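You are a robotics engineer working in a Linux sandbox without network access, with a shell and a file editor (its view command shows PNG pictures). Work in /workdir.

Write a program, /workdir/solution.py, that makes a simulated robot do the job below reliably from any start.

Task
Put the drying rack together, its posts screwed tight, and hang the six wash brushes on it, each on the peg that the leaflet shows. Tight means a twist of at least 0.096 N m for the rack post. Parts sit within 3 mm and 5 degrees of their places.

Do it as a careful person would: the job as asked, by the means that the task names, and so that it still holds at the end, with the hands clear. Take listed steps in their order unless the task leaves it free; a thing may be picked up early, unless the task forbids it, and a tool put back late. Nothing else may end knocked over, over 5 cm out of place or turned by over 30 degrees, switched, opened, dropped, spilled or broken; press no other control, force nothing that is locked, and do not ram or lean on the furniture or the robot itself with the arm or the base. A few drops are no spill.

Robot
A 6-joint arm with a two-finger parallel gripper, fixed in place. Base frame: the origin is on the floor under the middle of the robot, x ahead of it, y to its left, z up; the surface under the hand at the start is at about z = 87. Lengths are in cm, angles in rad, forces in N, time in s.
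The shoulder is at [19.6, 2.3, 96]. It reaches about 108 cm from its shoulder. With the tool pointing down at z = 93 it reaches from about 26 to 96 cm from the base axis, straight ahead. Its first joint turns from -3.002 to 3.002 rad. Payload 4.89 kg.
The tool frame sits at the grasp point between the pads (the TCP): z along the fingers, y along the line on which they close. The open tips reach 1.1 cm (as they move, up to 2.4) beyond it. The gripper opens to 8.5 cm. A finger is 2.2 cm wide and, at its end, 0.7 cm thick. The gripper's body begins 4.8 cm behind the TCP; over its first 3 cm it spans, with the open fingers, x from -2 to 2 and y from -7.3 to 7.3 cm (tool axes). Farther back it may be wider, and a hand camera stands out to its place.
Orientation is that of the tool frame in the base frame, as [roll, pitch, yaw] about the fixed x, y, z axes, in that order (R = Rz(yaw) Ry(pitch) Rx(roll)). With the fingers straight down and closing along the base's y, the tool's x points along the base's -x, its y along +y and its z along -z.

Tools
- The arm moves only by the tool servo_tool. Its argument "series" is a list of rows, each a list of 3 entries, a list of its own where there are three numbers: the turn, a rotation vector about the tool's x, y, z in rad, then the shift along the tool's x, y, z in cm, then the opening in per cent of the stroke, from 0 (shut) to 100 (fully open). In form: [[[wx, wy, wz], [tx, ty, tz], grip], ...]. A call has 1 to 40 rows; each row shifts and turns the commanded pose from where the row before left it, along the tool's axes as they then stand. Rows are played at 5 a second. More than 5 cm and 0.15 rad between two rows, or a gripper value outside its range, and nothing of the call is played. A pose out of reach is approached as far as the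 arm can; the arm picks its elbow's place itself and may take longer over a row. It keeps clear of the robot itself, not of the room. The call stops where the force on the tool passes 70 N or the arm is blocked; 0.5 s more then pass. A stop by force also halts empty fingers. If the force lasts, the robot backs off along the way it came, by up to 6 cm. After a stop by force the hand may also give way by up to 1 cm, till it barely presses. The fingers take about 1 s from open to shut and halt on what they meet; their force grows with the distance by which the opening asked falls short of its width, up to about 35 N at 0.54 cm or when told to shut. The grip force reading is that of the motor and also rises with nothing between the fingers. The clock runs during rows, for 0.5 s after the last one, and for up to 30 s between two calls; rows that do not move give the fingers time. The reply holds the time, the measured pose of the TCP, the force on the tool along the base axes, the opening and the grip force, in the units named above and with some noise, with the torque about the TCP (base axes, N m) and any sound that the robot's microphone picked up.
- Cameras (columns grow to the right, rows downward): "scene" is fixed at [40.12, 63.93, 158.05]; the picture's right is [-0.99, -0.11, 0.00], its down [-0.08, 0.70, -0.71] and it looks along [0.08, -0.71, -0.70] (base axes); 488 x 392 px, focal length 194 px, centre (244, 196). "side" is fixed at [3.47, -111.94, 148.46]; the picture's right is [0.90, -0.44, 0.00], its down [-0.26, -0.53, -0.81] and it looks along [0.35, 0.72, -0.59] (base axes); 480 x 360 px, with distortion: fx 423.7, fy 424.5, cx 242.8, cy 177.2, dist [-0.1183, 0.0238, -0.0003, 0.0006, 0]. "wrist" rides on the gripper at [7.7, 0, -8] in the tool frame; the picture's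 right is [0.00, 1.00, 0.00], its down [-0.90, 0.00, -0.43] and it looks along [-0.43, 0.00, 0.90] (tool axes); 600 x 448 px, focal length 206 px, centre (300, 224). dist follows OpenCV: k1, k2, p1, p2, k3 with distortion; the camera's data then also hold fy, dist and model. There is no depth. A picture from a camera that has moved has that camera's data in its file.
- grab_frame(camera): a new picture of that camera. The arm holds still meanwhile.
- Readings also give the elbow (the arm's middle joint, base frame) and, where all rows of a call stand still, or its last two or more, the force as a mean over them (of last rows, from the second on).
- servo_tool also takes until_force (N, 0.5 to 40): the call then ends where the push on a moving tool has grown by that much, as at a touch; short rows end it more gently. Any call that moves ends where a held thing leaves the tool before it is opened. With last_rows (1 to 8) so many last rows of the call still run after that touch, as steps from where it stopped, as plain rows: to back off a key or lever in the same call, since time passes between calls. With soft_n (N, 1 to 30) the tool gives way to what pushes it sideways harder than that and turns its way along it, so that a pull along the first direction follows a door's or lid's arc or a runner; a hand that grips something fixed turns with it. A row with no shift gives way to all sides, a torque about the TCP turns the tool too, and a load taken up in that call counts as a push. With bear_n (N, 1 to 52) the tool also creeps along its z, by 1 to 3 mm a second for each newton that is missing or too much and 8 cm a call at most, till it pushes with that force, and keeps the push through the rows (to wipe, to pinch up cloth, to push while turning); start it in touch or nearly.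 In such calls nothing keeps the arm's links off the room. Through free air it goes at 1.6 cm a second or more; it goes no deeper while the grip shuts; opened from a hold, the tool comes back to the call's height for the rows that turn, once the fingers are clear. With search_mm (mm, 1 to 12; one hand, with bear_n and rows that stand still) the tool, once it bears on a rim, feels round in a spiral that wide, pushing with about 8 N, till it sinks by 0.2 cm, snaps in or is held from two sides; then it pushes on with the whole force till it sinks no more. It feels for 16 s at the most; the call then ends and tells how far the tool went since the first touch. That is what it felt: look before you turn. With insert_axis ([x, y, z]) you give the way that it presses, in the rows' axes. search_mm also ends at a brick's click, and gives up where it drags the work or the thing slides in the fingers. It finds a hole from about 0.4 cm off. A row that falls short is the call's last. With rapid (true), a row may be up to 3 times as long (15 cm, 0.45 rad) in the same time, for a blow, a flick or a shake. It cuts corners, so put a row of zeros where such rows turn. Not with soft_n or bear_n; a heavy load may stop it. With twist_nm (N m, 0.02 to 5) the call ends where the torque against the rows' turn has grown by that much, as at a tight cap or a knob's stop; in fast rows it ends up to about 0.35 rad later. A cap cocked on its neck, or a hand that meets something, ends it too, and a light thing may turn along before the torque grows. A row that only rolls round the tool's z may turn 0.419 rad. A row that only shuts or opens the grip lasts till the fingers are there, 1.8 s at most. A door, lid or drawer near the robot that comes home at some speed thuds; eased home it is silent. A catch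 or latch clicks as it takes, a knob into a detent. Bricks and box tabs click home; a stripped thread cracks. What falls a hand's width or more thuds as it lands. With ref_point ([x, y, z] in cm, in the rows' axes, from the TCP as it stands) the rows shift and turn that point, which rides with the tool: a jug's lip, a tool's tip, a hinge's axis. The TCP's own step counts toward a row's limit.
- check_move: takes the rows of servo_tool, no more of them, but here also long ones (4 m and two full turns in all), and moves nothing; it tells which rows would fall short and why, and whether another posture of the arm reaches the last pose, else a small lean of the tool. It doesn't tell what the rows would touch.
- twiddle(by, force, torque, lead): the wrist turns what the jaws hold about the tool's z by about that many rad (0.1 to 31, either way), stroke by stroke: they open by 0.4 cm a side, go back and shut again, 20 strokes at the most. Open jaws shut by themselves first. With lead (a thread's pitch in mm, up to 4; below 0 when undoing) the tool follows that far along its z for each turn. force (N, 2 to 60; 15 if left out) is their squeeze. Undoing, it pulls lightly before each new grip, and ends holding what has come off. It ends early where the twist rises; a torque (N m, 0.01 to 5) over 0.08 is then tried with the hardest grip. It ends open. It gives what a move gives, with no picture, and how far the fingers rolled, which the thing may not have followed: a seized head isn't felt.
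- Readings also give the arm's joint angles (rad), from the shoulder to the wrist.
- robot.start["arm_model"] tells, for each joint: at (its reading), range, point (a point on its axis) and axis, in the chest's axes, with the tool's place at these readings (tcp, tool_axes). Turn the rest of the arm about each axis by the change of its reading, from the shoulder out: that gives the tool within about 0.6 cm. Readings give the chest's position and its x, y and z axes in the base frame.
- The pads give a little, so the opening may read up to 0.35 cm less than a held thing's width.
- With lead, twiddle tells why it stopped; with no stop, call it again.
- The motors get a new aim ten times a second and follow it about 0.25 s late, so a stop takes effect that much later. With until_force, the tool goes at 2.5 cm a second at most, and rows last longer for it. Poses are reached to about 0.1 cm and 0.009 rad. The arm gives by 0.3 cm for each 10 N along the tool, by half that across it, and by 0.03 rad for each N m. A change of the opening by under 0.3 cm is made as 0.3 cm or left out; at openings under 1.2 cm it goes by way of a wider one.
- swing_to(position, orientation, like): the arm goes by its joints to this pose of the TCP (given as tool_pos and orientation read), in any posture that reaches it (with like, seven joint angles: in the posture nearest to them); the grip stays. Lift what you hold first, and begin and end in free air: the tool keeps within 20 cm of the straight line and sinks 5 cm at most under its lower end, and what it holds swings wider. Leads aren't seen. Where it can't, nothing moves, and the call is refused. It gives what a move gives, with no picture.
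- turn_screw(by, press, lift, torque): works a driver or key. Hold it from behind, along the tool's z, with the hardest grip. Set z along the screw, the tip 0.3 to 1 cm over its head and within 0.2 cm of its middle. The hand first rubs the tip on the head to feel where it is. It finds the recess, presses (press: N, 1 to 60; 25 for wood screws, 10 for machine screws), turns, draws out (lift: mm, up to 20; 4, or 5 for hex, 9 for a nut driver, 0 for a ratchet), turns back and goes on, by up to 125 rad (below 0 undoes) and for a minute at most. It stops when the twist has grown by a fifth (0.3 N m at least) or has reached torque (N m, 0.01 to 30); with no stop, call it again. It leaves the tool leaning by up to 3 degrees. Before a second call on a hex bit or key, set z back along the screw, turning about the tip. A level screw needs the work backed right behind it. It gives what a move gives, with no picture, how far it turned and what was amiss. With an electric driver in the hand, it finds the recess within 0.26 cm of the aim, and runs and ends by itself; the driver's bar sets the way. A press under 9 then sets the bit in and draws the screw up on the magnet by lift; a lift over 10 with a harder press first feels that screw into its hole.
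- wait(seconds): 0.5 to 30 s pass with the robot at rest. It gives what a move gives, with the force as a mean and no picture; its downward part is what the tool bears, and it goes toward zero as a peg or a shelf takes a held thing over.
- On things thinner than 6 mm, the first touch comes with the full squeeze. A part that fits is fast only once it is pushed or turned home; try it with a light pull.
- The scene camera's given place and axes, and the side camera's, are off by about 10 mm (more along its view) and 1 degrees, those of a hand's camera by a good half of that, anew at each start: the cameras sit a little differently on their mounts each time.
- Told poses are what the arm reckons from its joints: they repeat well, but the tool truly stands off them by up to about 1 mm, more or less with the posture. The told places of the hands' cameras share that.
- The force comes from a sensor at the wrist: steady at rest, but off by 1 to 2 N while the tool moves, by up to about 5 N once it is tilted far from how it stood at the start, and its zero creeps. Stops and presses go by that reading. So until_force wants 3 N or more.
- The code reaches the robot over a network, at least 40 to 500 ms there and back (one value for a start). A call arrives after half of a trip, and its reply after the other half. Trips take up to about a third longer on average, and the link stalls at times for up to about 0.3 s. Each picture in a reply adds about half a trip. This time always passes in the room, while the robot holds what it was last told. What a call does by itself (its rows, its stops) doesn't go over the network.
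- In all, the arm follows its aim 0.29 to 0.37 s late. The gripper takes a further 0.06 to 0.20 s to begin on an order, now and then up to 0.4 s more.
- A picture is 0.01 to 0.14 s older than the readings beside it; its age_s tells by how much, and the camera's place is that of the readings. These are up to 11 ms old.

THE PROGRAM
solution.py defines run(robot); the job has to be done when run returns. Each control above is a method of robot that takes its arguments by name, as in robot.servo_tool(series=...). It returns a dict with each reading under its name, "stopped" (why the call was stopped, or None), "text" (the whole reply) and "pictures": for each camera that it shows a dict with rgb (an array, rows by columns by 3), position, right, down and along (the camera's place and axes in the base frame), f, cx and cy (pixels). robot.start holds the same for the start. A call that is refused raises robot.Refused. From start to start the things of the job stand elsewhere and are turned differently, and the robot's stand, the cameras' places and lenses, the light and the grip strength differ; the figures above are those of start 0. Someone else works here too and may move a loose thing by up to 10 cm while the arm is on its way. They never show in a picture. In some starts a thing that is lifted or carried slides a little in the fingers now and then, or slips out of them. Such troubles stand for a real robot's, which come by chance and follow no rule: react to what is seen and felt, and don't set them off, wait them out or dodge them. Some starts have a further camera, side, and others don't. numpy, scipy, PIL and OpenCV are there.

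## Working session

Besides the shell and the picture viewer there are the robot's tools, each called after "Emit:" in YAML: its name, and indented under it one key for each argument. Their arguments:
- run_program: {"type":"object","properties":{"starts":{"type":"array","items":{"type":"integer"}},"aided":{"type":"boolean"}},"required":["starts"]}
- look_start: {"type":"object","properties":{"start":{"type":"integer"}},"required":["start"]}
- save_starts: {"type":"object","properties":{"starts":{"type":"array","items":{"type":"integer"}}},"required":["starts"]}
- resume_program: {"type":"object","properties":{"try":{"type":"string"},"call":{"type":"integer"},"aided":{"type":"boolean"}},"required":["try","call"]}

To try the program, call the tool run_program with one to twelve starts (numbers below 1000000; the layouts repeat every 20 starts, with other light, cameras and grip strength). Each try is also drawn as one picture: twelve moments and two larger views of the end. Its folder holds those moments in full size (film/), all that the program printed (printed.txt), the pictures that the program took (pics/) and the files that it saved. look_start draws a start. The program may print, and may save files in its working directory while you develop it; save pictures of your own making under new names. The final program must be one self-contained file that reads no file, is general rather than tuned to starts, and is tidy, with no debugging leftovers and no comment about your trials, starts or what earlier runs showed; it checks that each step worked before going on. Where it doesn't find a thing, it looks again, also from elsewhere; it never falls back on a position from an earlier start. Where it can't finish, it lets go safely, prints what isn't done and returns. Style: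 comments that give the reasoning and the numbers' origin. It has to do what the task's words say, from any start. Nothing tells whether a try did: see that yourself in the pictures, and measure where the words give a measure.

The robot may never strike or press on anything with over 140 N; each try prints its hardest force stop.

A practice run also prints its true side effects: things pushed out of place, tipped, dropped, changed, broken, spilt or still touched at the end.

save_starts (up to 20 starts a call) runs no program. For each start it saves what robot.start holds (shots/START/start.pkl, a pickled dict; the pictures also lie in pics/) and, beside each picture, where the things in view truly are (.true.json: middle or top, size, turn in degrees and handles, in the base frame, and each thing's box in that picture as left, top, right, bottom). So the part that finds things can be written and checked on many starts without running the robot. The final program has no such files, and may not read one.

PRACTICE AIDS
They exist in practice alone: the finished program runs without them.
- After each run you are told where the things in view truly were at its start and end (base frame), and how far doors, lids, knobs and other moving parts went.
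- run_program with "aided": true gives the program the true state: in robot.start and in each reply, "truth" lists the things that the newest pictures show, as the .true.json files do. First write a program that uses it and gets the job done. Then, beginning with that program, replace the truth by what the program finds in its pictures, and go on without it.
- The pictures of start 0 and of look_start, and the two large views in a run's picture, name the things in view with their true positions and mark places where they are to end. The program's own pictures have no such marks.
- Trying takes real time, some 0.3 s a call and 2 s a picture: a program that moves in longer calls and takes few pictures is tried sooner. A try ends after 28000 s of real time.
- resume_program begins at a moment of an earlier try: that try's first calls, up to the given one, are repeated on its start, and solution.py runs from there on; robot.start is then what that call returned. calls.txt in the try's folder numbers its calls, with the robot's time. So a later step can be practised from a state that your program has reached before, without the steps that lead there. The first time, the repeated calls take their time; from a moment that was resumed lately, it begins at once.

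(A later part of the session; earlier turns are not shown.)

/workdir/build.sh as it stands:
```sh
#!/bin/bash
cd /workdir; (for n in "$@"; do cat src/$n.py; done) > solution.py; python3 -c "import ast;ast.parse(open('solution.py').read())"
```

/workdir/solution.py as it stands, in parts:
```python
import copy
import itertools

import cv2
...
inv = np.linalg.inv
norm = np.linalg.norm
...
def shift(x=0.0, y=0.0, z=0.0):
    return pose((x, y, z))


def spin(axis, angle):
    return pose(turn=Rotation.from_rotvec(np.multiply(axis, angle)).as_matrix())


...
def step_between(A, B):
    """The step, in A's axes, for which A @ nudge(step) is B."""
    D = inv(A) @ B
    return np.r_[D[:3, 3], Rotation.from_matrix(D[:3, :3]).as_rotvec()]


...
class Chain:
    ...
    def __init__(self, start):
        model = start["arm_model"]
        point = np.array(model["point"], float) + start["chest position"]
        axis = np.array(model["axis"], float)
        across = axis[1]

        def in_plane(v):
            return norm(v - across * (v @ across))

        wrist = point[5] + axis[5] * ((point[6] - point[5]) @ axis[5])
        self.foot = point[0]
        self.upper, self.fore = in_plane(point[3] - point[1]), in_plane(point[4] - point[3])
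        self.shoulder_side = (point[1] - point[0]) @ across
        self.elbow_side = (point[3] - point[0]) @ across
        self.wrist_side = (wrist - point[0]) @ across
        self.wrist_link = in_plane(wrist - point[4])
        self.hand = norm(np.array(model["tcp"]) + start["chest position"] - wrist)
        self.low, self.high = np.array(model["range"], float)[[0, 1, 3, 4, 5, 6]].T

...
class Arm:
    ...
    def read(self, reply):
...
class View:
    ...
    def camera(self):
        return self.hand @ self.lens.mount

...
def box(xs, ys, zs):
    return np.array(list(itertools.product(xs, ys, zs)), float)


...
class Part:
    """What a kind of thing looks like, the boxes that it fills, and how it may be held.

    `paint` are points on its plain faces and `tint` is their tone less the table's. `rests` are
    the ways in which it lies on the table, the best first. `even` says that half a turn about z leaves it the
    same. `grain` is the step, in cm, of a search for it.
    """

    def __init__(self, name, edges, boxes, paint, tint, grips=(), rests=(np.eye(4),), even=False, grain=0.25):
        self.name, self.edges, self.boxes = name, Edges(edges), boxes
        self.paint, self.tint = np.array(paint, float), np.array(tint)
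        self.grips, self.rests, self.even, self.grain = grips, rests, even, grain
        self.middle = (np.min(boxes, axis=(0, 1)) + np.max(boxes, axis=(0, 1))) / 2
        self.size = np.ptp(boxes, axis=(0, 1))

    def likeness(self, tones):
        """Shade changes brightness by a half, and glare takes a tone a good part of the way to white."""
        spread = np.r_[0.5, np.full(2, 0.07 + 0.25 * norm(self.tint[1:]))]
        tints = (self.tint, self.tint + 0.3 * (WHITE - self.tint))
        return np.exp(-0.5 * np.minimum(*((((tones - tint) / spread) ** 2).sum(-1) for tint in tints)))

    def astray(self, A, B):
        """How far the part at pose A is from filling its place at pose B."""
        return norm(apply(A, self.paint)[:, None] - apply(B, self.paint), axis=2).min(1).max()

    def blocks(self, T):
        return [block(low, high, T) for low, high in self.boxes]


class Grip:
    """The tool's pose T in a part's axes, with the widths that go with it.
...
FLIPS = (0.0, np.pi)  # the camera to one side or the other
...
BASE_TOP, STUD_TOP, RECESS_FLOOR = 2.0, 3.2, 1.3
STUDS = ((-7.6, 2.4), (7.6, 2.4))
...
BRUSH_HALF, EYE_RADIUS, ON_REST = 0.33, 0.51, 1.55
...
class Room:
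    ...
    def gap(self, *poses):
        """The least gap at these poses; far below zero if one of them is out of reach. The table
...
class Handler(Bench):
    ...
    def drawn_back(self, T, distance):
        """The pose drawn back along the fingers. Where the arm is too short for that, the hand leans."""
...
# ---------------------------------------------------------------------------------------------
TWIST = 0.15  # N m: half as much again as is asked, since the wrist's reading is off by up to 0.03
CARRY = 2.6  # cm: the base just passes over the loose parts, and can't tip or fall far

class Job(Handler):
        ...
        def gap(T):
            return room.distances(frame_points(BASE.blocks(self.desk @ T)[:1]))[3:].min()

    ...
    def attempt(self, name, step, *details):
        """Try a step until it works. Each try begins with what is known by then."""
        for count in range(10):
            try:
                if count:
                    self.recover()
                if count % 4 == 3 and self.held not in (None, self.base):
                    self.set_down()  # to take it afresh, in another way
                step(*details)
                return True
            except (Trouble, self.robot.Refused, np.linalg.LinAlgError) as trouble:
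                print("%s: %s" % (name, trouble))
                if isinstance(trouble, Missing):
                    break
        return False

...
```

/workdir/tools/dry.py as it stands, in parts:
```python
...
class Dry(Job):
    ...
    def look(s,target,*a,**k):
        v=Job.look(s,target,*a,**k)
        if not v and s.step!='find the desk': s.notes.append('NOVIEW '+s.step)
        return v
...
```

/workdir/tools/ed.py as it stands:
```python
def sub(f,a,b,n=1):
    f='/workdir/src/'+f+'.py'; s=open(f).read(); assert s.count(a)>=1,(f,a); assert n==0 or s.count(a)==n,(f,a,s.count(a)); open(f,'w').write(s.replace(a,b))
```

```bash
cd /workdir && cat src/c_vision.py src/c_search.py
```

```text
# ---------------------------------------------------------------------------------------------
# Seeing: the parts' edges are fitted to pictures of the wrist camera.
# ---------------------------------------------------------------------------------------------
def tone(rgb):
    """Brightness, redness and blueness as logarithms, so that light and cast only add to them."""
    logs = np.log(np.maximum(rgb, 0) + 8.0)
    return np.stack([logs.mean(-1), logs[..., 0] - logs[..., 1], logs[..., 2] - logs[..., 1]], -1)


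def sharpened(rgb):
    """The picture with the lens's blur taken out, so that its edges score alike in any camera.

    Smoothed by s pixels, an edge that is blurred by b slopes as 1 / hypot(b, s). So two
    smoothings of the strongest edges tell b, and a Wiener filter undoes it.
    """
    fine, coarse = (gaussian_gradient_magnitude(rgb.mean(2), s) for s in (0.8, 2.0))
    ridge = (coarse == maximum_filter(coarse, (1, 5))) | (coarse == maximum_filter(coarse, (5, 1)))
    strong = ridge & (coarse >= np.percentile(coarse[ridge], 90))
    ratio = max(np.median(fine[strong] / (coarse[strong] + 1e-6)) ** 2, 1.1)
    blur_squared = np.clip((2.0 ** 2 - ratio * 0.8 ** 2) / (ratio - 1), 0, 1.2)
    waves = (2 * np.pi * np.fft.fftfreq(15)) ** 2
    passed = np.exp(-0.5 * blur_squared * (waves[:, None] + waves))
    kernel = np.fft.fftshift(np.fft.ifft2(1.015 * passed / (passed ** 2 + 0.015)).real)
    return np.clip(cv2.filter2D(rgb, -1, kernel, borderType=cv2.BORDER_REPLICATE), 0, 255)


class View:
    """One picture of the wrist camera, with where the hand was and how wide it stood."""

    def __init__(self, picture, hand, width, lens):
        rgb = np.asarray(picture["rgb"])
        self.f = float(picture["f"])
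        self.centre = np.array([picture["cx"], picture["cy"]], float) - 0.5  # pixel middles
        if picture.get("dist") is not None:
            fy = picture.get("fy", self.f)
            given = np.array([[self.f, 0, self.centre[0]], [0, fy, self.centre[1]], [0, 0, 1]])
            square = np.array([[self.f, 0, self.centre[0]], [0, self.f, self.centre[1]], [0, 0, 1]])
            rgb = cv2.undistort(rgb, given, np.asarray(picture["dist"], float), None, square)
        self.rgb = sharpened(rgb.astype(np.float32))
        self.hand, self.width = hand, width
        self.lens, self.screens, self._masks = lens, [], {}
        tones = tone(self.rgb[::4, ::4]).reshape(-1, 3)
        # Light wood is about 1.2 times as red, and 0.7 times as blue, as it is green.
        wooden = (tones[:, 0] > np.log(70)) & (np.abs(tones[:, 1:] - (0.25, -0.38)) < (0.17, 0.2)).all(1)
        self.wood = np.median(tones[wooden] if wooden.mean() > 0.02 else tones, axis=0)

    @property
    def camera(self):
        return self.hand @ self.lens.mount

    def pixels(self, points):
        q = apply(inv(self.camera), points)
        return self.f * q[..., :2] / np.maximum(q[..., 2:], 0.3) + self.centre

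    def sample(self, uv, image=None):
        uv = np.clip(uv, -1e4, 1e4).astype(np.float32)
        return cv2.remap(self.rgb if image is None else image, uv[..., 0], uv[..., 1],
                         cv2.INTER_LINEAR, borderMode=cv2.BORDER_CONSTANT)

    def free(self):
        """Where the picture shows the room and not the gripper or its own border."""
        key = (self.lens.mount.tobytes(), self.lens.doubt_px)
        if key not in self._masks:
            mask = np.zeros(self.rgb.shape[:2], np.uint8)
            for corners in gripper_blocks(self.width):
                uv = np.clip(self.pixels(apply(self.hand, corners)), -4000, 4000)
                cv2.fillConvexPoly(mask, cv2.convexHull(np.round(uv).astype(np.int32)), 1)
            grow = 2 * self.lens.doubt_px + 1
            mask = cv2.dilate(mask, np.ones((grow, grow), np.uint8))
            mask[:3] = mask[-3:] = mask[:, :3] = mask[:, -3:] = 1
            self._masks.clear()
            self._masks[key] = 1 - mask
        return self._masks[key]

    def behind(self, blocks):
        """The same view, in which these boxes hide what lies behind them."""
        view = copy.copy(self)
        view.screens = blocks
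        return view

    def shows(self, points):
        shown = (apply(inv(self.camera), points)[..., 2] > 1.0) & (self.colours(points, self.free()) > 0)
        if self.screens:
            into = inv(np.array([middle for middle, _ in self.screens]))
            # A point right beside a box's outline would be drawn onto that outline.
            half = np.array([half for _, half in self.screens])[:, None] + 0.12
            eye = (into @ self.camera[:, 3])[:, None, :3]
            ray = (points - self.camera[:3, 3]) @ into[:, :3, :3].transpose(0, 2, 1) + 1e-9
            cuts = np.array([(-half - eye) / ray, (half - eye) / ray])
            enter, leave = cuts.min(0).max(-1), cuts.max(0).min(-1)
            shown &= ~((enter < leave) & (enter < 1) & (leave > 0)).any(0)
        return shown

    def colours(self, points, image=None):
        uv = self.pixels(points)
        return self.sample(uv, image) if uv.ndim == 3 else self.sample(uv[None], image)[0]


class Lens:
    """The wrist camera's place on the hand: as told at first, then as calibrated."""

    def __init__(self, mount):
        self.told = self.mount = mount
        self.doubt_px = 22  # 1 cm at the fingers' distance, until the camera is calibrated


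def told_camera(picture):
    axes = np.array([picture["right"], picture["down"], picture["along"]], float).T
    return pose(picture["position"], Rotation.from_matrix(axes).as_matrix())


def box(xs, ys, zs):
    return np.array(list(itertools.product(xs, ys, zs)), float)


def tip_reach(width):
    """How far the finger tips stand beyond the TCP: they swing on 5.7 cm links."""
    return -3.25 + np.sqrt(5.65 ** 2 - min(max(width / 2 - 0.6, -0.6), 3.7) ** 2)


def gripper_blocks(width):
    """Convex blocks, in the tool's axes, that cover what the camera sees of the gripper."""
    half, tip = width / 2, tip_reach(width)
    blocks = [np.vstack([box((-1.9, 1.9), (-1.7, 1.7), (-5.2,)), box((-2.0, 2.6), (-3.2, 3.2), (-6.3,)),
                         box((-2.0, 3.7), (-3.7, 3.7), (-9.0,))])]
    for side in (1, -1):
        flip = np.array([1, side, 1])
        pad = box((-1.1, 1.1), (half, half + 0.75), (tip - 3.8, tip))
        back = np.vstack([box((-0.8, 0.8), (half + 0.5, half + 1.25), (tip - 0.8,)),
                          box((-1.3, 1.3), (half + 0.3, half + 2.2), (tip - 3.8,))])
        knuckle = box((-1.5, 1.5), (half + 0.1, half + 3.0), (tip - 5.2, tip - 3.7))
        links = np.vstack([box((-1.9, 1.9), (half + 0.1, half + 3.0), (tip - 4.9,)),
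                           box((-1.9, 1.9), (0.6, 7.0), (-8.5,))])
        blocks += [block * flip for block in (pad, back, knuckle, links)]
    return blocks


class Edges:
    """Points along a part's edges, in its own axes.

    Each has its place, the edge's direction, and the outward normals of the two faces that meet
    there. The second normal is as long as its face is wide. A point with a radius lies on the
    axis of a round piece and stands for that piece's outline, whichever way it is seen.
    """

    def __init__(self, *tables):
        self.table = np.vstack(tables)
        self.place, self.way, self.top, self.side = (self.table[:, i:i + 3] for i in (0, 3, 6, 9))
        self.radius = self.table[:, 12]

    def where(self, keep):
        return Edges(self.table[keep])


def outline(corners, z, up=1, side=0.0, closed=True, pitch=0.2):
    """Edge points of a counter-clockwise outline on a face at height z that looks up or down."""
    corners = np.asarray(corners, float)
    if closed:
        corners = np.vstack([corners, corners[:1]])
    run = np.r_[0, np.cumsum(norm(np.diff(corners, axis=0), axis=1))]
    count = max(int(round(run[-1] / pitch)), 1)
    at = (np.arange(count) + 0.5) * run[-1] / count
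    piece = np.searchsorted(run, at) - 1
    way = unit(corners[piece + 1] - corners[piece])
    table = np.zeros((count, 13))
    table[:, :2] = corners[piece] + way * (at - run[piece])[:, None]
    table[:, 2], table[:, 3:5], table[:, 8] = z, way, up
    table[:, 9], table[:, 10] = way[:, 1] * side, -way[:, 0] * side
    return table


def prism(corners, low, high, **options):
    return np.vstack([outline(corners, high, 1, high - low, **options),
                      outline(corners, low, -1, high - low, **options)])


def rod(start, end, radius, end_radius=None, pitch=0.2):
    start, end = np.asarray(start, float), np.asarray(end, float)
    count = max(int(round(norm(end - start) / pitch)), 1)
    at = (np.arange(count) + 0.5) / count
    table = np.zeros((count, 13))
    table[:, :3] = start + at[:, None] * (end - start)
    table[:, 3:6] = unit(end - start)
    table[:, 12] = radius + at * ((radius if end_radius is None else end_radius) - radius)
    other = table.copy()
    other[:, 12] *= -1
    return np.vstack([table, other])


def moved(T, table):
    out = table.copy()
    out[:, :3] = apply(T, table[:, :3])
    for i in (3, 6, 9):
        out[:, i:i + 3] = table[:, i:i + 3] @ T[:3, :3].T
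    return out


def arc(x, y, radius, start=0.0, end=2 * np.pi, count=24):
    angles = np.linspace(start, end, count + 1)
    return np.c_[x + radius * np.cos(angles), y + radius * np.sin(angles)]


def circle(x, y, radius):
    return arc(x, y, radius)[:-1]


def oblong(length, width, radius=0.0, x=0.0, y=0.0):
    return np.vstack([arc(x + i * (length / 2 - radius), y + j * (width / 2 - radius), radius,
                          k * np.pi / 2, (k + 1) * np.pi / 2, 6 if radius else 0)
                      for k, (i, j) in enumerate(((1, 1), (-1, 1), (-1, -1), (1, -1)))])


PROFILE_STEP = 0.5  # pixels between samples across an edge


class Trace:
    """A part's visible edges as one view would show them, and the contrast found across them."""

    def __init__(self, edges, T, view, reach):
        eye = apply(inv(T), view.camera[:3, 3])
        sight = eye - edges.place
        distance = norm(sight, axis=1)
        across = np.cross(edges.way, unit(sight))
        slant = norm(across, axis=1)
        ratio = np.clip(edges.radius / np.maximum(distance * slant, 1e-6), -1, 1)
        toward = np.cross(unit(across), edges.way)
        points = edges.place + edges.radius[:, None] * (
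            unit(across) * np.sqrt(1 - ratio ** 2)[:, None] + toward * ratio[:, None])
        top_seen = (sight * edges.top).sum(1) > 0.1 * distance
        side_px = view.f * (sight * edges.side).sum(1) / distance ** 2
        # Two edges under 2 px apart blur into one, which lies on neither of them.
        crease = np.where(top_seen, (side_px < 0.4) | (side_px > 2.0), side_px > 2.0)
        seen = np.where(edges.radius != 0, slant > 0.25, crease & (slant > 0.1))
        self.seen = seen & view.shows(apply(T, points))
        self.count = int(self.seen.sum())
        if not self.count:
            return
        points, way = points[self.seen], edges.way[self.seen]
        self.uv = view.pixels(apply(T, points))
        along = unit(view.pixels(apply(T, points + 0.01 * way)) - self.uv)
        self.normal = np.c_[along[:, 1], -along[:, 0]]

        # Pixels across the edge for each step of the part, and for each step of the camera.
        to_camera = inv(view.camera) @ T
        q = apply(to_camera, points)
        slope = view.f / q[:, 2:] * np.c_[self.normal, -(self.normal * q[:, :2]).sum(1) / q[:, 2]]
        self.by_camera = -np.c_[slope, np.cross(q, slope)]
        slope = slope @ to_camera[:3, :3]
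        self.by_part = np.c_[slope, np.cross(points, slope)]

        self.half = int(np.ceil(reach / PROFILE_STEP)) + 2
        offsets = np.arange(-self.half, self.half + 1) * PROFILE_STEP
        line = self.uv[:, None] + offsets[None, :, None] * self.normal[:, None]
        colour = sum(view.sample(line + k * along[:, None]) for k in (-1, 0, 1)) / 3
        change = gaussian_filter1d(colour, 1.2, axis=1, order=1, mode="nearest") / PROFILE_STEP
        # Shadows change brightness alone, so a change of hue counts for more.
        grey = change.mean(2, keepdims=True)
        self.slope = norm(grey + 2.0 * (change - grey), axis=2) / np.sqrt(3)
        light = gaussian_filter1d(colour.mean(2), 5.0, axis=1, mode="nearest")
        contrast = self.slope / (light + 25.0)
        usable = view.sample(line, view.free()) > 0
        self.strength = usable * contrast ** 2 / (contrast ** 2 + 0.03 ** 2)
        self.peak = np.zeros_like(usable)
        self.peak[:, 1:-1] = ((self.slope[:, 1:-1] >= self.slope[:, :-2])
                              & (self.slope[:, 1:-1] > self.slope[:, 2:]))

    def nearest(self, spread):
        """For each point the offset in pixels of the likeliest edge, and that edge's strength."""
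        offsets = np.arange(-self.half, self.half + 1) * PROFILE_STEP
        merit = self.peak * self.strength * np.sqrt(self.slope) * np.exp(-0.5 * (offsets / spread) ** 2)
        best = np.clip(merit.argmax(1), 1, len(offsets) - 2)
        rows = np.arange(self.count)
        before, at, after = (self.slope[rows, best + k] for k in (-1, 0, 1))
        fine = np.clip(0.5 * (before - after) / np.minimum(before - 2 * at + after, -1e-6), -1, 1)
        return offsets[best] + fine * PROFILE_STEP, self.strength[rows, best] * self.peak[rows, best]

    def merit(self, steps, blur):
        """How much edge the points would lie on after each of these steps of the part."""
        ridge = maximum_filter1d(self.peak * self.strength, 1 + 2 * int(blur / PROFILE_STEP / 2), axis=1)
        ridge = gaussian_filter1d(ridge, max(blur / PROFILE_STEP / 2, 1.0), axis=1)
        index = np.rint(steps @ self.by_part.T / PROFILE_STEP).astype(int) + self.half
        return ridge[np.arange(self.count), np.clip(index, 0, 2 * self.half)].sum(1)


def traces(pairs, T, reach):
    found = (Trace(edges, T, view, reach) for edges, view in pairs)
    return [trace for trace in found if trace.count]


def weights(offset, strength, spread):
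    return strength / (1 + (offset / (0.5 * spread)) ** 2) ** 2


class Fit:
    """A part's pose, the share of its edges that is found there, and how many points were in view and found."""

    def __init__(self, T, support=0.0, count=0, hits=0.0):
        self.T, self.support, self.count, self.hits = T, support, count, hits
        self.sureness = np.zeros((6, 6))  # the inverse covariance of a step from T
        self.likeness = 1.0  # how well the colour agrees

    @property
    def score(self):
        return self.support * min(self.count / 60, 1)

    @property
    def good(self):
        """A thing is still there if its edges are: they score 0.5 to 0.9, and grain, shadows or
        other things under 0.45."""
        return self.score > 0.47

    @property
    def merit(self):
        """In a search the colour counts as well."""
        return self.score * min(self.likeness / 0.55, 1)


def fit(pairs, T, doubt):
    """Fit a part to pairs of edges and a view. `doubt` is how far off T may be, in each of its six freedoms."""
    doubt = np.asarray(doubt, float)
    start, random = T, np.random.default_rng(0)
    # A random search, narrowing round its best tries, gets past the neighbouring edges that
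    # would trap a descent.
    for scale in (1.0, 0.3):
        probe = traces(pairs, T, 1.0)
        if not probe:
            return Fit(start)
        swing = np.percentile(np.concatenate([norm(t.by_part * doubt, axis=1) for t in probe]), 80) * scale
        if swing < 0.5:
            break
        found, steps = traces(pairs, T, min(2 * swing + 2, 60)), np.zeros((1, 6))
        for width in (1.0, 0.4, 0.2, 0.1):
            tries = np.repeat(steps, 1200 // len(steps), axis=0)
            steps = np.vstack([steps, tries + random.uniform(-1, 1, tries.shape) * doubt * scale * width])
            steps = np.clip(steps, -1.2 * doubt * scale, 1.2 * doubt * scale)
            merit = sum(t.merit(steps, 0.25 * swing * width) for t in found)
            steps = steps[np.argsort(1.5 * ((steps / np.maximum(doubt, 1e-6)) ** 2).sum(1) - merit)[:40]]
        T = T @ nudge(steps[0])
    for spread in (1.5, 1.0, 1.0, 0.7, 0.7):
        stiff = np.diag(1 / np.maximum(doubt, 1e-5) ** 2)
        normal, right = stiff.copy(), -stiff @ step_between(start, T)
        for trace in traces(pairs, T, 3.0):
            offset, strength = trace.nearest(spread)
            w = weights(offset, strength, spread) / 0.5 ** 2
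            normal += trace.by_part.T @ (trace.by_part * w[:, None])
            right += trace.by_part.T @ (w * offset)
        T = T @ nudge(np.linalg.solve(normal, right))
    found = rate(pairs, T)
    found.sureness = normal - stiff
    return found


def rate(pairs, T):
    """A long part that has moved along itself still matches its long edges. So the share of all
    edges that are found is averaged with that of the edges across the worst direction."""
    found = traces(pairs, T, 3.0)
    if not found:
        return Fit(T)
    offset, strength = (np.concatenate(column) for column in zip(*(trace.nearest(0.7) for trace in found)))
    hit = strength * np.exp(-0.5 * (offset / 0.6) ** 2)
    across, few = unit(np.vstack([trace.by_part[:, :3] for trace in found])), 4 * np.eye(3)
    worst = eigh(across.T * hit @ across + few * hit.mean(), across.T @ across + few)[0][0]
    return Fit(T, (hit.mean() + worst) / 2, len(hit), hit.sum())


def calibrate(lens, T, sightings, height_doubt=10.0):
    """Find the camera's true place on the hand from sightings, pairs of a view and a fit, of a
    thing that lies level near T. With the right mount they all tell of the same pose.

    Returns that pose and the number of sightings that agree with it.
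    """
    # The arm's own errors, 0.04 cm and 0.002 rad, bound what one view can tell.
    floor = np.diag(np.repeat([0.04, 0.002], 3) ** 2)
    seen = [(view.hand, inv(view.camera) @ found.T, np.linalg.cholesky(inv(inv(found.sureness + 1e-3 * np.eye(6)) + floor)).T)
            for view, found in sightings]

    def placed(p):
        return shift(*p[6:9]) @ T @ spin(Z, p[9])

    def misfit(p):
        mount = lens.mount @ nudge(p[:6])
        told = np.r_[step_between(lens.told, mount) / np.repeat([0.8, 0.012], 3), p[8] / height_doubt]
        return np.concatenate([told] + [root @ step_between(sighted, inv(hand @ mount) @ placed(p))
                                        for hand, sighted, root in seen])

    p = least_squares(misfit, np.zeros(10), x_scale="jac").x
    p = least_squares(misfit, p, x_scale="jac", loss="cauchy", f_scale=2.0).x
    agreeing = int((norm(misfit(p)[7:].reshape(-1, 6), axis=1) < 6).sum())
    lens.mount = lens.mount @ nudge(p[:6])
    return placed(p), agreeing


def edge_field(rgb):
    """For each pixel how sure an edge is (0 to 1) and, as an angle doubled, which way it faces."""
    smooth = cv2.GaussianBlur(rgb, (0, 0), 0.7)
    light = cv2.GaussianBlur(rgb.mean(2), (0, 0), 2.5) + 25.0
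    change = (cv2.Sobel(smooth, -1, 1, 0) + 1j * cv2.Sobel(smooth, -1, 0, 1)) / 8
    grey = change.mean(2, keepdims=True)
    doubled = ((grey + 2.0 * (change - grey)) ** 2).mean(2) / light ** 2
    return doubled / (np.abs(doubled) + 0.035 ** 2)


def peaks(score, size):
    """The indices of the highest local maxima, best first."""
    found = np.argwhere((score == maximum_filter(score, size, mode="wrap")) & (score > -0.15))
    return found[np.argsort(-score[tuple(found.T)])[:40]]


def grid(centre, half, pitch, z):
    ticks = np.arange(-half, half, pitch)
    x, y = np.meshgrid(centre[0] + ticks, centre[1] + ticks)
    return np.dstack([x, y, np.full_like(x, z)])


def search_lying(part, lying, views, centre, half):
    """Likely poses of a part that rests as `lying` has it, but anywhere and turned any way.

    The views are redrawn as a plan at the height of the part's upper edges, and the part's
    drawing, edges and paint, is slid and turned over that plan.
    """
    pitch = part.grain
    table = moved(lying, part.edges.table)
    place, way, radius = table[:, :3], table[:, 3:6], table[:, 12]
    place = place + radius[:, None] * unit(np.cross(way, Z))
    upper = (np.abs(way[:, 2]) < 0.5) & ((radius != 0) | (table[:, 8] > 0.5) | (table[:, 11] > 0.3))
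    place, way = place[upper], way[upper]
    middle = np.r_[(place.min(0) + place.max(0))[:2] / 2, 0]
    paint = apply(lying, part.paint) - middle
    place = place - middle

    places = grid(centre, half, pitch, place[:, 2].mean())
    plan, cover = np.zeros(places.shape, np.float32), np.zeros(places.shape[:2], np.float32)
    for view in views:
        rgb = view.colours(places)
        shown = cv2.erode(view.shows(places).astype(np.uint8), np.ones((5, 5), np.uint8))
        field = edge_field(rgb)
        plan += shown[..., None] * np.dstack([field.real, field.imag, part.likeness(tone(rgb) - view.wood) - 1])
        cover += shown
    plan /= np.maximum(cover, 1)[..., None]

    reach = int(norm(place[:, :2], axis=1).max() / pitch) + 2
    plan = cv2.copyMakeBorder(plan, reach, reach, reach, reach, cv2.BORDER_CONSTANT)
    span = np.pi if part.even else 2 * np.pi
    yaws = np.linspace(0, span, int(span * reach / 2.5), endpoint=False)
    scores = np.zeros((len(yaws), *cover.shape), np.float32)
    for k, yaw in enumerate(yaws):
        drawing = np.zeros((2 * reach + 1, 2 * reach + 1, 3), np.float32)
        facing = -np.exp(2j * (np.arctan2(way[:, 1], way[:, 0]) + yaw)) / len(place)
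        for points, layer, value in ((place, 0, facing.real), (place, 1, facing.imag), (paint, 2, 0.5 / len(paint))):
            cell = np.rint(apply(spin(Z, yaw), points) / pitch).astype(int) + reach
            np.add.at(drawing, (cell[:, 1], cell[:, 0], layer), value)
        scores[k] = cv2.matchTemplate(plan, drawing, cv2.TM_CCORR)
    return [level(*places[row, column, :2], 0, yaws[k]) @ pose(-middle) @ lying
            for k, row, column in peaks(scores, (9, 15, 15))]


def search_standing(radius, low, high, views, centre, half):
    """Likely places of an upright rod: where both its flanks lie on edges in all the views."""
    places = grid(centre, half, 0.25, 0.0)
    total, cover = np.zeros(places.shape[:2]), np.zeros(places.shape[:2])
    for view in views:
        field = edge_field(view.rgb)
        field = np.dstack([field.real, field.imag, view.free()]).astype(np.float32)
        flank = radius * unit(np.cross(places - view.camera[:3, 3], Z))
        for side in (-1, 1):
            ends = [view.pixels(places + side * flank + z * Z) for z in (low, high)]
            run = (ends[1] - ends[0]) @ (1, 1j)
            facing = -np.conj(run / np.maximum(np.abs(run), 20)) ** 2
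            for z in np.linspace(low, high, 8):
                seen = view.colours(places + side * flank + z * Z, field)
                total += seen[..., 2] * ((seen[..., 0] + 1j * seen[..., 1]) * facing).real
                cover += seen[..., 2]
    score = total / np.maximum(cover, 0.7 * 16 * len(views))
    return [places[row, column, :2] for row, column in peaks(score, 9)]
```

```bash
cd /workdir && cp -r src my/src_041 && for f in a_geom b_arm c_vision c_search d_parts e_room f_bench g_job; do awk -v f=$f 'length>120{print f":"NR": "$0}' src/$f.py; done; ./build.sh a_geom b_arm c_vision c_search d_parts e_room f_bench g_job; python3 -m pyflakes solution.py; python3 - <<'EOF'
import ast,re,collections
s=open('/workdir/solution.py').read(); t=ast.parse(s)
defs=set()
for n in ast.walk(t):
    if isinstance(n,(ast.FunctionDef,ast.ClassDef)): defs.add(n.name)
    if isinstance(n,ast.Name) and isinstance(n.ctx,ast.Store): defs.add(n.id)
    if isinstance(n,ast.Attribute) and isinstance(n.ctx,ast.Store): defs.add(n.attr)
    if isinstance(n,ast.alias): defs.add(n.asname or n.name)
    if isinstance(n,ast.arg): defs.add(n.arg)
used=collections.Counter()
for n in ast.walk(t):
    if isinstance(n,ast.Name) and isinstance(n.ctx,ast.Load): used[n.id]+=1
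    if isinstance(n,ast.Attribute) and isinstance(n.ctx,ast.Load): used[n.attr]+=1
print([d for d in defs if not used[d]])
# locals never read
for f in ast.walk(t):
    if isinstance(f,ast.FunctionDef):
        st={n.id for n in ast.walk(f) if isinstance(n,ast.Name) and isinstance(n.ctx,ast.Store)}|{a.arg for a in f.args.args}
        ld={n.id for n in ast.walk(f) if isinstance(n,ast.Name) and isinstance(n.ctx,ast.Load)}
        if st-ld-{'_','self'}: print(f.name,st-ld-{'_','self'})
print(len(s.splitlines()),len(s))
EOF
cat src/x_dev.py
```

```text
b_arm:164:                 came = poses[:1 + int(np.argmin([norm(step_between(self.T, T) * (1, 1, 1, 20, 20, 20)) for T in poses]))]
c_vision:376:     seen = [(view.hand, inv(view.camera) @ found.T, np.linalg.cholesky(inv(inv(found.sureness + 1e-3 * np.eye(6)) + floor)).T)
d_parts:68:     [((-12.2, -4.9, 0), (12.2, 4.9, BASE_TOP))] + [((x - 0.25, y - 0.25, BASE_TOP), (x + 0.25, y + 0.25, STUD_TOP)) for x, y in STUDS],
d_parts:70:     [Grip((-0.97, 0, RECESS_FLOOR + 0.12), 0.44, 2.5, flip=flip, clear=4.0, frame=spin(Z, np.pi / 2)) for flip in FLIPS],
d_parts:155:     grips = [Grip((x, 0, low), 1.37, 2.7, lean) for x in (-4.5, -3.0) for low in (-0.88, -0.2) for lean in (0.35, 0.5, 0.2, 0.65)]
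d_parts:156:     grips += [Grip((x, 0, -0.2), 1.37, 2.7, lean, flip) for x in (-4.5, -2.2) for lean in (0, -0.35, 0.35) for flip in FLIPS]
d_parts:157:     return Part(colour + " brush", np.vstack(edges), boxes, box(np.linspace(ferrule + 0.5, -1, 20), (-0.25, 0.25), (0,)),
g_job:23:         gaps = [min(rooms[grip.opening].gap(T @ grip.T, self.drawn_back(T @ grip.T, grip.clear)), 0.4) for grip in grips]
g_job:485:         views = sum((self.look(target, 27, front + side * np.array([1, 0.5, 1.6, 0]), -0.6) for side in (0.45, -0.45)), [])
['_', '__init__', 'shoulder_side', 'by_camera']
1973 101690


import pickle, time as _time
np.set_printoptions(precision=3, suppress=True, linewidth=220)
LOG = []; NOTES = []
def _dev():
    global run
    calls = [0]
    class Spy:
        def __init__(self, robot):
            self._r = robot; self.start = robot.start; self.Refused = robot.Refused
        def __getattr__(self, name):
            f = getattr(self._r, name)
            def g(**k):
                r = f(**k); calls[0] += 1
                if r.get('truth') is not None: Spy.truth = r['truth']
                if name == 'grab_frame': Spy.raw = np.asarray(r['pictures']['wrist']['rgb']).astype(np.uint8)
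                if name != 'grab_frame':
                    odd = [(a, str(b)[:120]) for a, b in r.items() if not a.startswith('stopped') and a not in ('text','pictures','truth','time','tool_pos','orientation','contact_force','ft_torque','grip_width','finger_force','joint angles','elbow','chest position','chest axes',"joints allow a turn about the tool's z of") and 'mean' not in a]
                    print('    #%d %s t%.0f' % (calls[0], name[:5], r['time']), len(k.get('series', [])), {a: b for a, b in k.items() if a not in ('series', 'insert_axis')} or '', r['tool_pos'], 'F', r['contact_force'], 'w', r['grip_width'], (r.get('stopped') or '')[:70], odd or '')
                return r
            return g
    Spy.truth = None
    snap, measure, attempt, offset = Bench.snap, Bench.measure, Job.attempt, Job.offset
    def snap2(self):
        v = snap(self); v.n = len(LOG); v.truth = Spy.truth
        LOG.append(dict(call=calls[0], jpg=cv2.imencode('.png', Spy.raw)[1], f=v.f, centre=v.centre, hand=v.hand, width=v.width, truth=Spy.truth, mount=self.lens.mount, told=self.lens.told,
                        state=[(t.T, t.lost, t.seat) for t in self.things], desk=self.desk, fixtures=list(self.fixtures), held=self.things.index(self.held) if self.held else None, hold=self.hold,
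                        grip=vars(self.grip) if self.grip else None, doubt_px=self.lens.doubt_px))
        print('    #%d view %d' % (calls[0], v.n))
        return v
    def measure2(self, thing, T, views, doubt, pivot=None):
        f = measure(self, thing, T, views, doubt, pivot)
        if not quiet[0]:
            print('      fit %s v%s s%.2f l%.2f n%d' % (thing.part.name, [v.n for v in views], f.support, f.likeness, f.count), 'step', step_between(T, f.T), 'mid', apply(f.T, thing.part.middle))
        return f
    quiet = [0]
    def hush(name):
        old = getattr(Bench, name)
        def new(self, *a, **k):
            quiet[0] += 1; t0 = _time.process_time()
            try: r = old(self, *a, **k)
            finally: quiet[0] -= 1
            rs = r if isinstance(r, list) else [r]
            print('      %s %s cpu %.1f' % (name, a[0].part.name if name == 'spot' else '', _time.process_time() - t0), *['[%s s%.2f l%.2f n%d]' % (f.T[:3, 3].round(1), f.support, f.likeness, f.count) for f in rs[:3] if f.T is not None])
            return r
        setattr(Bench, name, new)
    hush('spot'); hush('sight_base')
    def attempt2(self, name, *step):
        print('==', name, '#%d' % calls[0], 'cpu %.0f' % _time.process_time())
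        def spy(*a):
            try: step[0](*a)
            except Trouble as t: NOTES.append('#%d %s: %s' % (calls[0], name, t)); raise
        r = attempt(self, name, spy, *step[1:])
        if name.startswith('find') and self.lens: print('   mount', step_between(self.lens.told, self.lens.mount), 'desk', self.desk[:3, 3], np.degrees(heading(self.desk)))
        return r
    def offset2(self, host, seat):
        o = offset(self, host, seat); print('      offset', o); return o
    Bench.snap, Bench.measure, Job.attempt, Job.offset = snap2, measure2, attempt2, offset2
    plain = run
    def run(robot):
        try: plain(Spy(robot))
        finally:
            pickle.dump(LOG, open('log.pkl', 'wb')); print(' ' * 1900); print('\n'.join(NOTES)); print('cpu %.0f' % _time.process_time())
_dev()
python3.13: No module named pyflakes
```

```bash
cd /workdir && grep -h -i "twiddle\|twist\|rolled" runs/040_start31*/printed.txt | cut -c1-260 | head -14; ls runs/040_start314; head -c 1200 runs/040_start314/calls.txt
```

```text
    #102 twidd t304 0 {'by': 31, 'force': 25, 'torque': 0.15, 'lead': 1.0} [49.4, -70.91, 104.04] F [-0.4, 0.4, 0.1] w 2.97  [('fingers rolled', '20.071'), ('strokes', '7')]
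    #103 twidd t340 0 {'by': 31, 'force': 25, 'torque': 0.15, 'lead': 1.0} [49.42, -70.82, 103.96] F [0.0, -0.1, -0.2] w 3.01 the twist at the wrist rose to the torque asked for [('fingers rolled', '4.869'), ('strokes', '4')]
    #121 twidd t443 0 {'by': 31, 'force': 25, 'torque': 0.15, 'lead': 1.0} [47.88, -55.72, 104.16] F [0.2, 0.5, 0.0] w 3.08  [('fingers rolled', '19.548'), ('strokes', '7')]
    #122 twidd t480 0 {'by': 31, 'force': 25, 'torque': 0.15, 'lead': 1.0} [48.03, -55.62, 104.13] F [-0.3, 0.4, -0.2] w 3.08 the twist at the wrist rose to the torque asked for [('fingers rolled', '5.55'), ('strokes', '4')]
    #78 twidd t252 0 {'by': 31, 'force': 25, 'torque': 0.15, 'lead': 1.0} [47.47, -70.66, 104.2] F [0.1, 0.2, 0.9] w 2.96  [('fingers rolled', '19.722'), ('strokes', '7')]
    #79 twidd t288 0 {'by': 31, 'force': 25, 'torque': 0.15, 'lead': 1.0} [47.5, -70.58, 104.22] F [0.4, 0.1, 0.6] w 2.96 the twist at the wrist rose to the torque asked for [('fingers rolled', '5.341'), ('strokes', '4')]
    #104 twidd t410 0 {'by': 31, 'force': 25, 'torque': 0.15, 'lead': 1.0} [43.97, -55.61, 104.21] F [0.1, -0.8, 0.1] w 2.96  [('fingers rolled', '19.722'), ('strokes', '7')]
    #105 twidd t447 0 {'by': 31, 'force': 25, 'torque': 0.15, 'lead': 1.0} [44.03, -55.65, 104.13] F [0.2, -0.6, 1.0] w 2.96 the twist at the wrist rose to the torque asked for [('fingers rolled', '5.428'), ('strokes', '4')]
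    #116 twidd t329 0 {'by': 31, 'force': 25, 'torque': 0.15, 'lead': 1.0} [50.97, -70.71, 104.06] F [0.6, -0.1, 0.4] w 2.97  [('fingers rolled', '20.246'), ('strokes', '7')]
    #117 twidd t364 0 {'by': 31, 'force': 25, 'torque': 0.15, 'lead': 1.0} [50.93, -70.63, 103.93] F [0.0, 0.1, 0.3] w 2.99 the twist at the wrist rose to the torque asked for [('fingers rolled', '4.451'), ('strokes', '4')]
    #134 twidd t466 0 {'by': 31, 'force': 25, 'torque': 0.15, 'lead': 1.0} [49.23, -55.6, 104.17] F [0.4, 0.2, -0.5] w 2.97  [('fingers rolled', '19.548'), ('strokes', '7')]
    #135 twidd t503 0 {'by': 31, 'force': 25, 'torque': 0.15, 'lead': 1.0} [49.24, -55.51, 104.12] F [-0.3, -0.3, 0.0] w 3.08 the twist at the wrist rose to the torque asked for [('fingers rolled', '5.341'), ('strokes', '4')]
    #87 twidd t259 0 {'by': 31, 'force': 25, 'torque': 0.15, 'lead': 1.0} [22.01, -74.72, 104.05] F [0.1, -0.8, 0.0] w 2.95  [('fingers rolled', '19.024'), ('strokes', '7')]
    #88 twidd t295 0 {'by': 31, 'force': 25, 'torque': 0.15, 'lead': 1.0} [21.99, -74.68, 104.01] F [0.7, -0.3, 0.5] w 2.95 the twist at the wrist rose to the torque asked for [('fingers rolled', '5.341'), ('strokes', '4')]
calls.txt
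film
film.png
log.pkl
pics
printed.txt
solution.py
1 2.3 s servo_tool
2 2.4 s grab_frame
3 5.9 s servo_tool
4 5.9 s grab_frame
5 9.9 s servo_tool
6 10.0 s grab_frame
7 13.8 s servo_tool
8 13.9 s grab_frame
9 20.3 s servo_tool
10 20.4 s grab_frame
11 27.5 s servo_tool
12 27.6 s grab_frame
13 32.5 s servo_tool
14 32.6 s grab_frame
15 37.9 s servo_tool
16 37.9 s grab_frame
17 42.4 s servo_tool
18 42.5 s grab_frame
19 46.9 s servo_tool
20 46.9 s grab_frame
21 51.4 s servo_tool
22 52.9 s servo_tool
23 56.2 s servo_tool
24 57.5 s servo_tool
25 60.3 s servo_tool
26 60.4 s grab_frame
27 63.2 s servo_tool
28 63.2 s grab_frame
29 66.1 s servo_tool
30 66.2 s grab_frame
31 97.9 s servo_tool
32 100.4 s servo_tool
33 100.5 s grab_frame
34 101.9 s servo_tool
35 104.6 s servo_tool
36 106.3 s servo_tool
37 107.8 s servo_tool
38 109.5 s servo_tool
39 109.6 s grab_frame
40 111.5 s servo_tool
41 111.6 s grab_frame
42 113.4 s servo_tool
43 114.5 s servo_tool
44 117.5 s servo_tool
45 119.0 s servo_tool
46 121.0 s servo_tool
47 121.1 s grab_frame
48 123.6 s servo_tool
49 123.6 s grab_frame
50 126.9 s servo_tool
51 127.0 s grab_frame
52 130.8 s servo_tool
53 130.9 s grab_frame
54 139.2 s servo_tool
55 139.3 s grab_frame
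56 143.2 s servo_tool
57 143.2 s gr
```

```bash
cd /workdir/tools && python3 - <<'EOF'
from ed import sub
sub('a_geom', 'import copy\nimport itertools\n', '''"""Build the drying rack and hang its six brushes, by the wrist camera and by touch.

The steps are the leaflet's: the dishes into the base, the posts screwed tight, the rail onto the
posts, and the brushes onto its pegs. Each part is known by its edges and its colour, and is found
by fitting these to pictures; the first pictures, of the base, also tell where the camera truly
sits on the hand. Before a part goes in, one picture shows it in the fingers together with its
seat; another shows afterwards that it is there. A step that fails, as when a part slips or has
been moved, is begun again from what is then seen.
"""
import copy
import itertools
''')
sub('b_arm', '''        self.shoulder_side = (point[1] - point[0]) @ across
''', '')
sub('b_arm', '''                came = poses[:1 + int(np.argmin([norm(step_between(self.T, T) * (1, 1, 1, 20, 20, 20)) for T in poses]))]
''', '''                off = [norm(step_between(self.T, T) * (1, 1, 1, 20, 20, 20)) for T in poses]  # the hand is 20 cm long
                came = poses[:1 + int(np.argmin(off))]
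''')
sub('c_vision', '''        # Pixels across the edge for each step of the part, and for each step of the camera.
''', '''        # Pixels across the edge for each step of the part.
''')
sub('c_vision', '''        self.by_camera = -np.c_[slope, np.cross(q, slope)]
''', '')
sub('c_vision', '''    seen = [(view.hand, inv(view.camera) @ found.T, np.linalg.cholesky(inv(inv(found.sureness + 1e-3 * np.eye(6)) + floor)).T)
            for view, found in sightings]
''', '''    roots = [np.linalg.cholesky(inv(inv(found.sureness + 1e-3 * np.eye(6)) + floor)).T for _, found in sightings]
    seen = [(view.hand, inv(view.camera) @ found.T, root) for (view, found), root in zip(sightings, roots)]
''')
sub('c_vision', '''        told = np.r_[step_between(lens.told, mount)''', '''        # The told place is good to about 0.8 cm and 0.012 rad.
        told = np.r_[step_between(lens.told, mount)''')
sub('d_parts', '''    [((-12.2, -4.9, 0), (12.2, 4.9, BASE_TOP))] + [((x - 0.25, y - 0.25, BASE_TOP), (x + 0.25, y + 0.25, STUD_TOP)) for x, y in STUDS],
''', '''    [((-12.2, -4.9, 0), (12.2, 4.9, BASE_TOP))]
    + [((x - 0.25, y - 0.25, BASE_TOP), (x + 0.25, y + 0.25, STUD_TOP)) for x, y in STUDS],
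''')
sub('d_parts', '''    [Grip((-0.97, 0, RECESS_FLOOR + 0.12), 0.44, 2.5, flip=flip, clear=4.0, frame=spin(Z, np.pi / 2)) for flip in FLIPS],
''', '''    [Grip((-0.97, 0, RECESS_FLOOR + 0.12), 0.44, 2.5, flip=flip, clear=4.0, frame=spin(Z, np.pi / 2))
     for flip in FLIPS],
''')
sub('d_parts', '''    grips = [Grip((x, 0, low), 1.37, 2.7, lean) for x in (-4.5, -3.0) for low in (-0.88, -0.2) for lean in (0.35, 0.5, 0.2, 0.65)]
    grips += [Grip((x, 0, -0.2), 1.37, 2.7, lean, flip) for x in (-4.5, -2.2) for lean in (0, -0.35, 0.35) for flip in FLIPS]
    return Part(colour + " brush", np.vstack(edges), boxes, box(np.linspace(ferrule + 0.5, -1, 20), (-0.25, 0.25), (0,)),
                tint, grips, [shift(z=BRUSH_HALF), shift(z=1.0) @ spin(X, np.pi / 2)])
''', '''    grips = [Grip((x, 0, low), 1.37, 2.7, lean)
             for x in (-4.5, -3.0) for low in (-0.88, -0.2) for lean in (0.35, 0.5, 0.2, 0.65)]
    grips += [Grip((x, 0, -0.2), 1.37, 2.7, lean, flip)
              for x in (-4.5, -2.2) for lean in (0, -0.35, 0.35) for flip in FLIPS]
    paint = box(np.linspace(ferrule + 0.5, -1, 20), (-0.25, 0.25), (0,))
    return Part(colour + " brush", np.vstack(edges), boxes, paint, tint, grips,
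                [shift(z=BRUSH_HALF), shift(z=1.0) @ spin(X, np.pi / 2)])
''')
sub('d_parts', '''    the ways in which it lies on the table, the best first. `even` says that half a turn about z leaves it the
    same. `grain` is the step, in cm, of a search for it.
''', '''    the ways in which it lies on the table, the best first. `even` says that half a turn about z
    leaves it the same. `grain` is the step, in cm, of a search for it.
''')
sub('g_job', '''        gaps = [min(rooms[grip.opening].gap(T @ grip.T, self.drawn_back(T @ grip.T, grip.clear)), 0.4) for grip in grips]
''', '''        gaps = [min(rooms[grip.opening].gap(T @ grip.T, self.drawn_back(T @ grip.T, grip.clear)), 0.4)
                for grip in grips]
''')
sub('g_job', '''        views = sum((self.look(target, 27, front + side * np.array([1, 0.5, 1.6, 0]), -0.6) for side in (0.45, -0.45)), [])
''', '''        views = [view for side in (0.45, -0.45)
                 for view in self.look(target, 27, front + side * np.array([1, 0.5, 1.6, 0]), -0.6)]
''')
sub('g_job', '''TWIST = 0.15  # N m: half as much again as is asked, since the wrist's reading is off by up to 0.03
''', '''TWIST = 0.15  # N m: the task's 0.096 and half as much again, for the noise of the wrist's sensor
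''')
sub('g_job', '''            except (Trouble, self.robot.Refused, np.linalg.LinAlgError) as trouble:
''', '''            except (Trouble, self.robot.Refused, ValueError) as trouble:  # the last: a fit with nothing to go by
''')
EOF
cd /workdir; ./build.sh a_geom b_arm c_vision c_search d_parts e_room f_bench g_job; awk 'length>120{print NR": "$0}' solution.py; python3 tools/dry.py 0 17
```

```text
0 rows 1165 cpu 6 short -1.7 cal8 post:g1 rail:g1 bad  near
17 rows 1212 cpu 6 short -7.5 cal8 yell:g21 blac:g7 bad  near ['lid 0.9 black brush']
```

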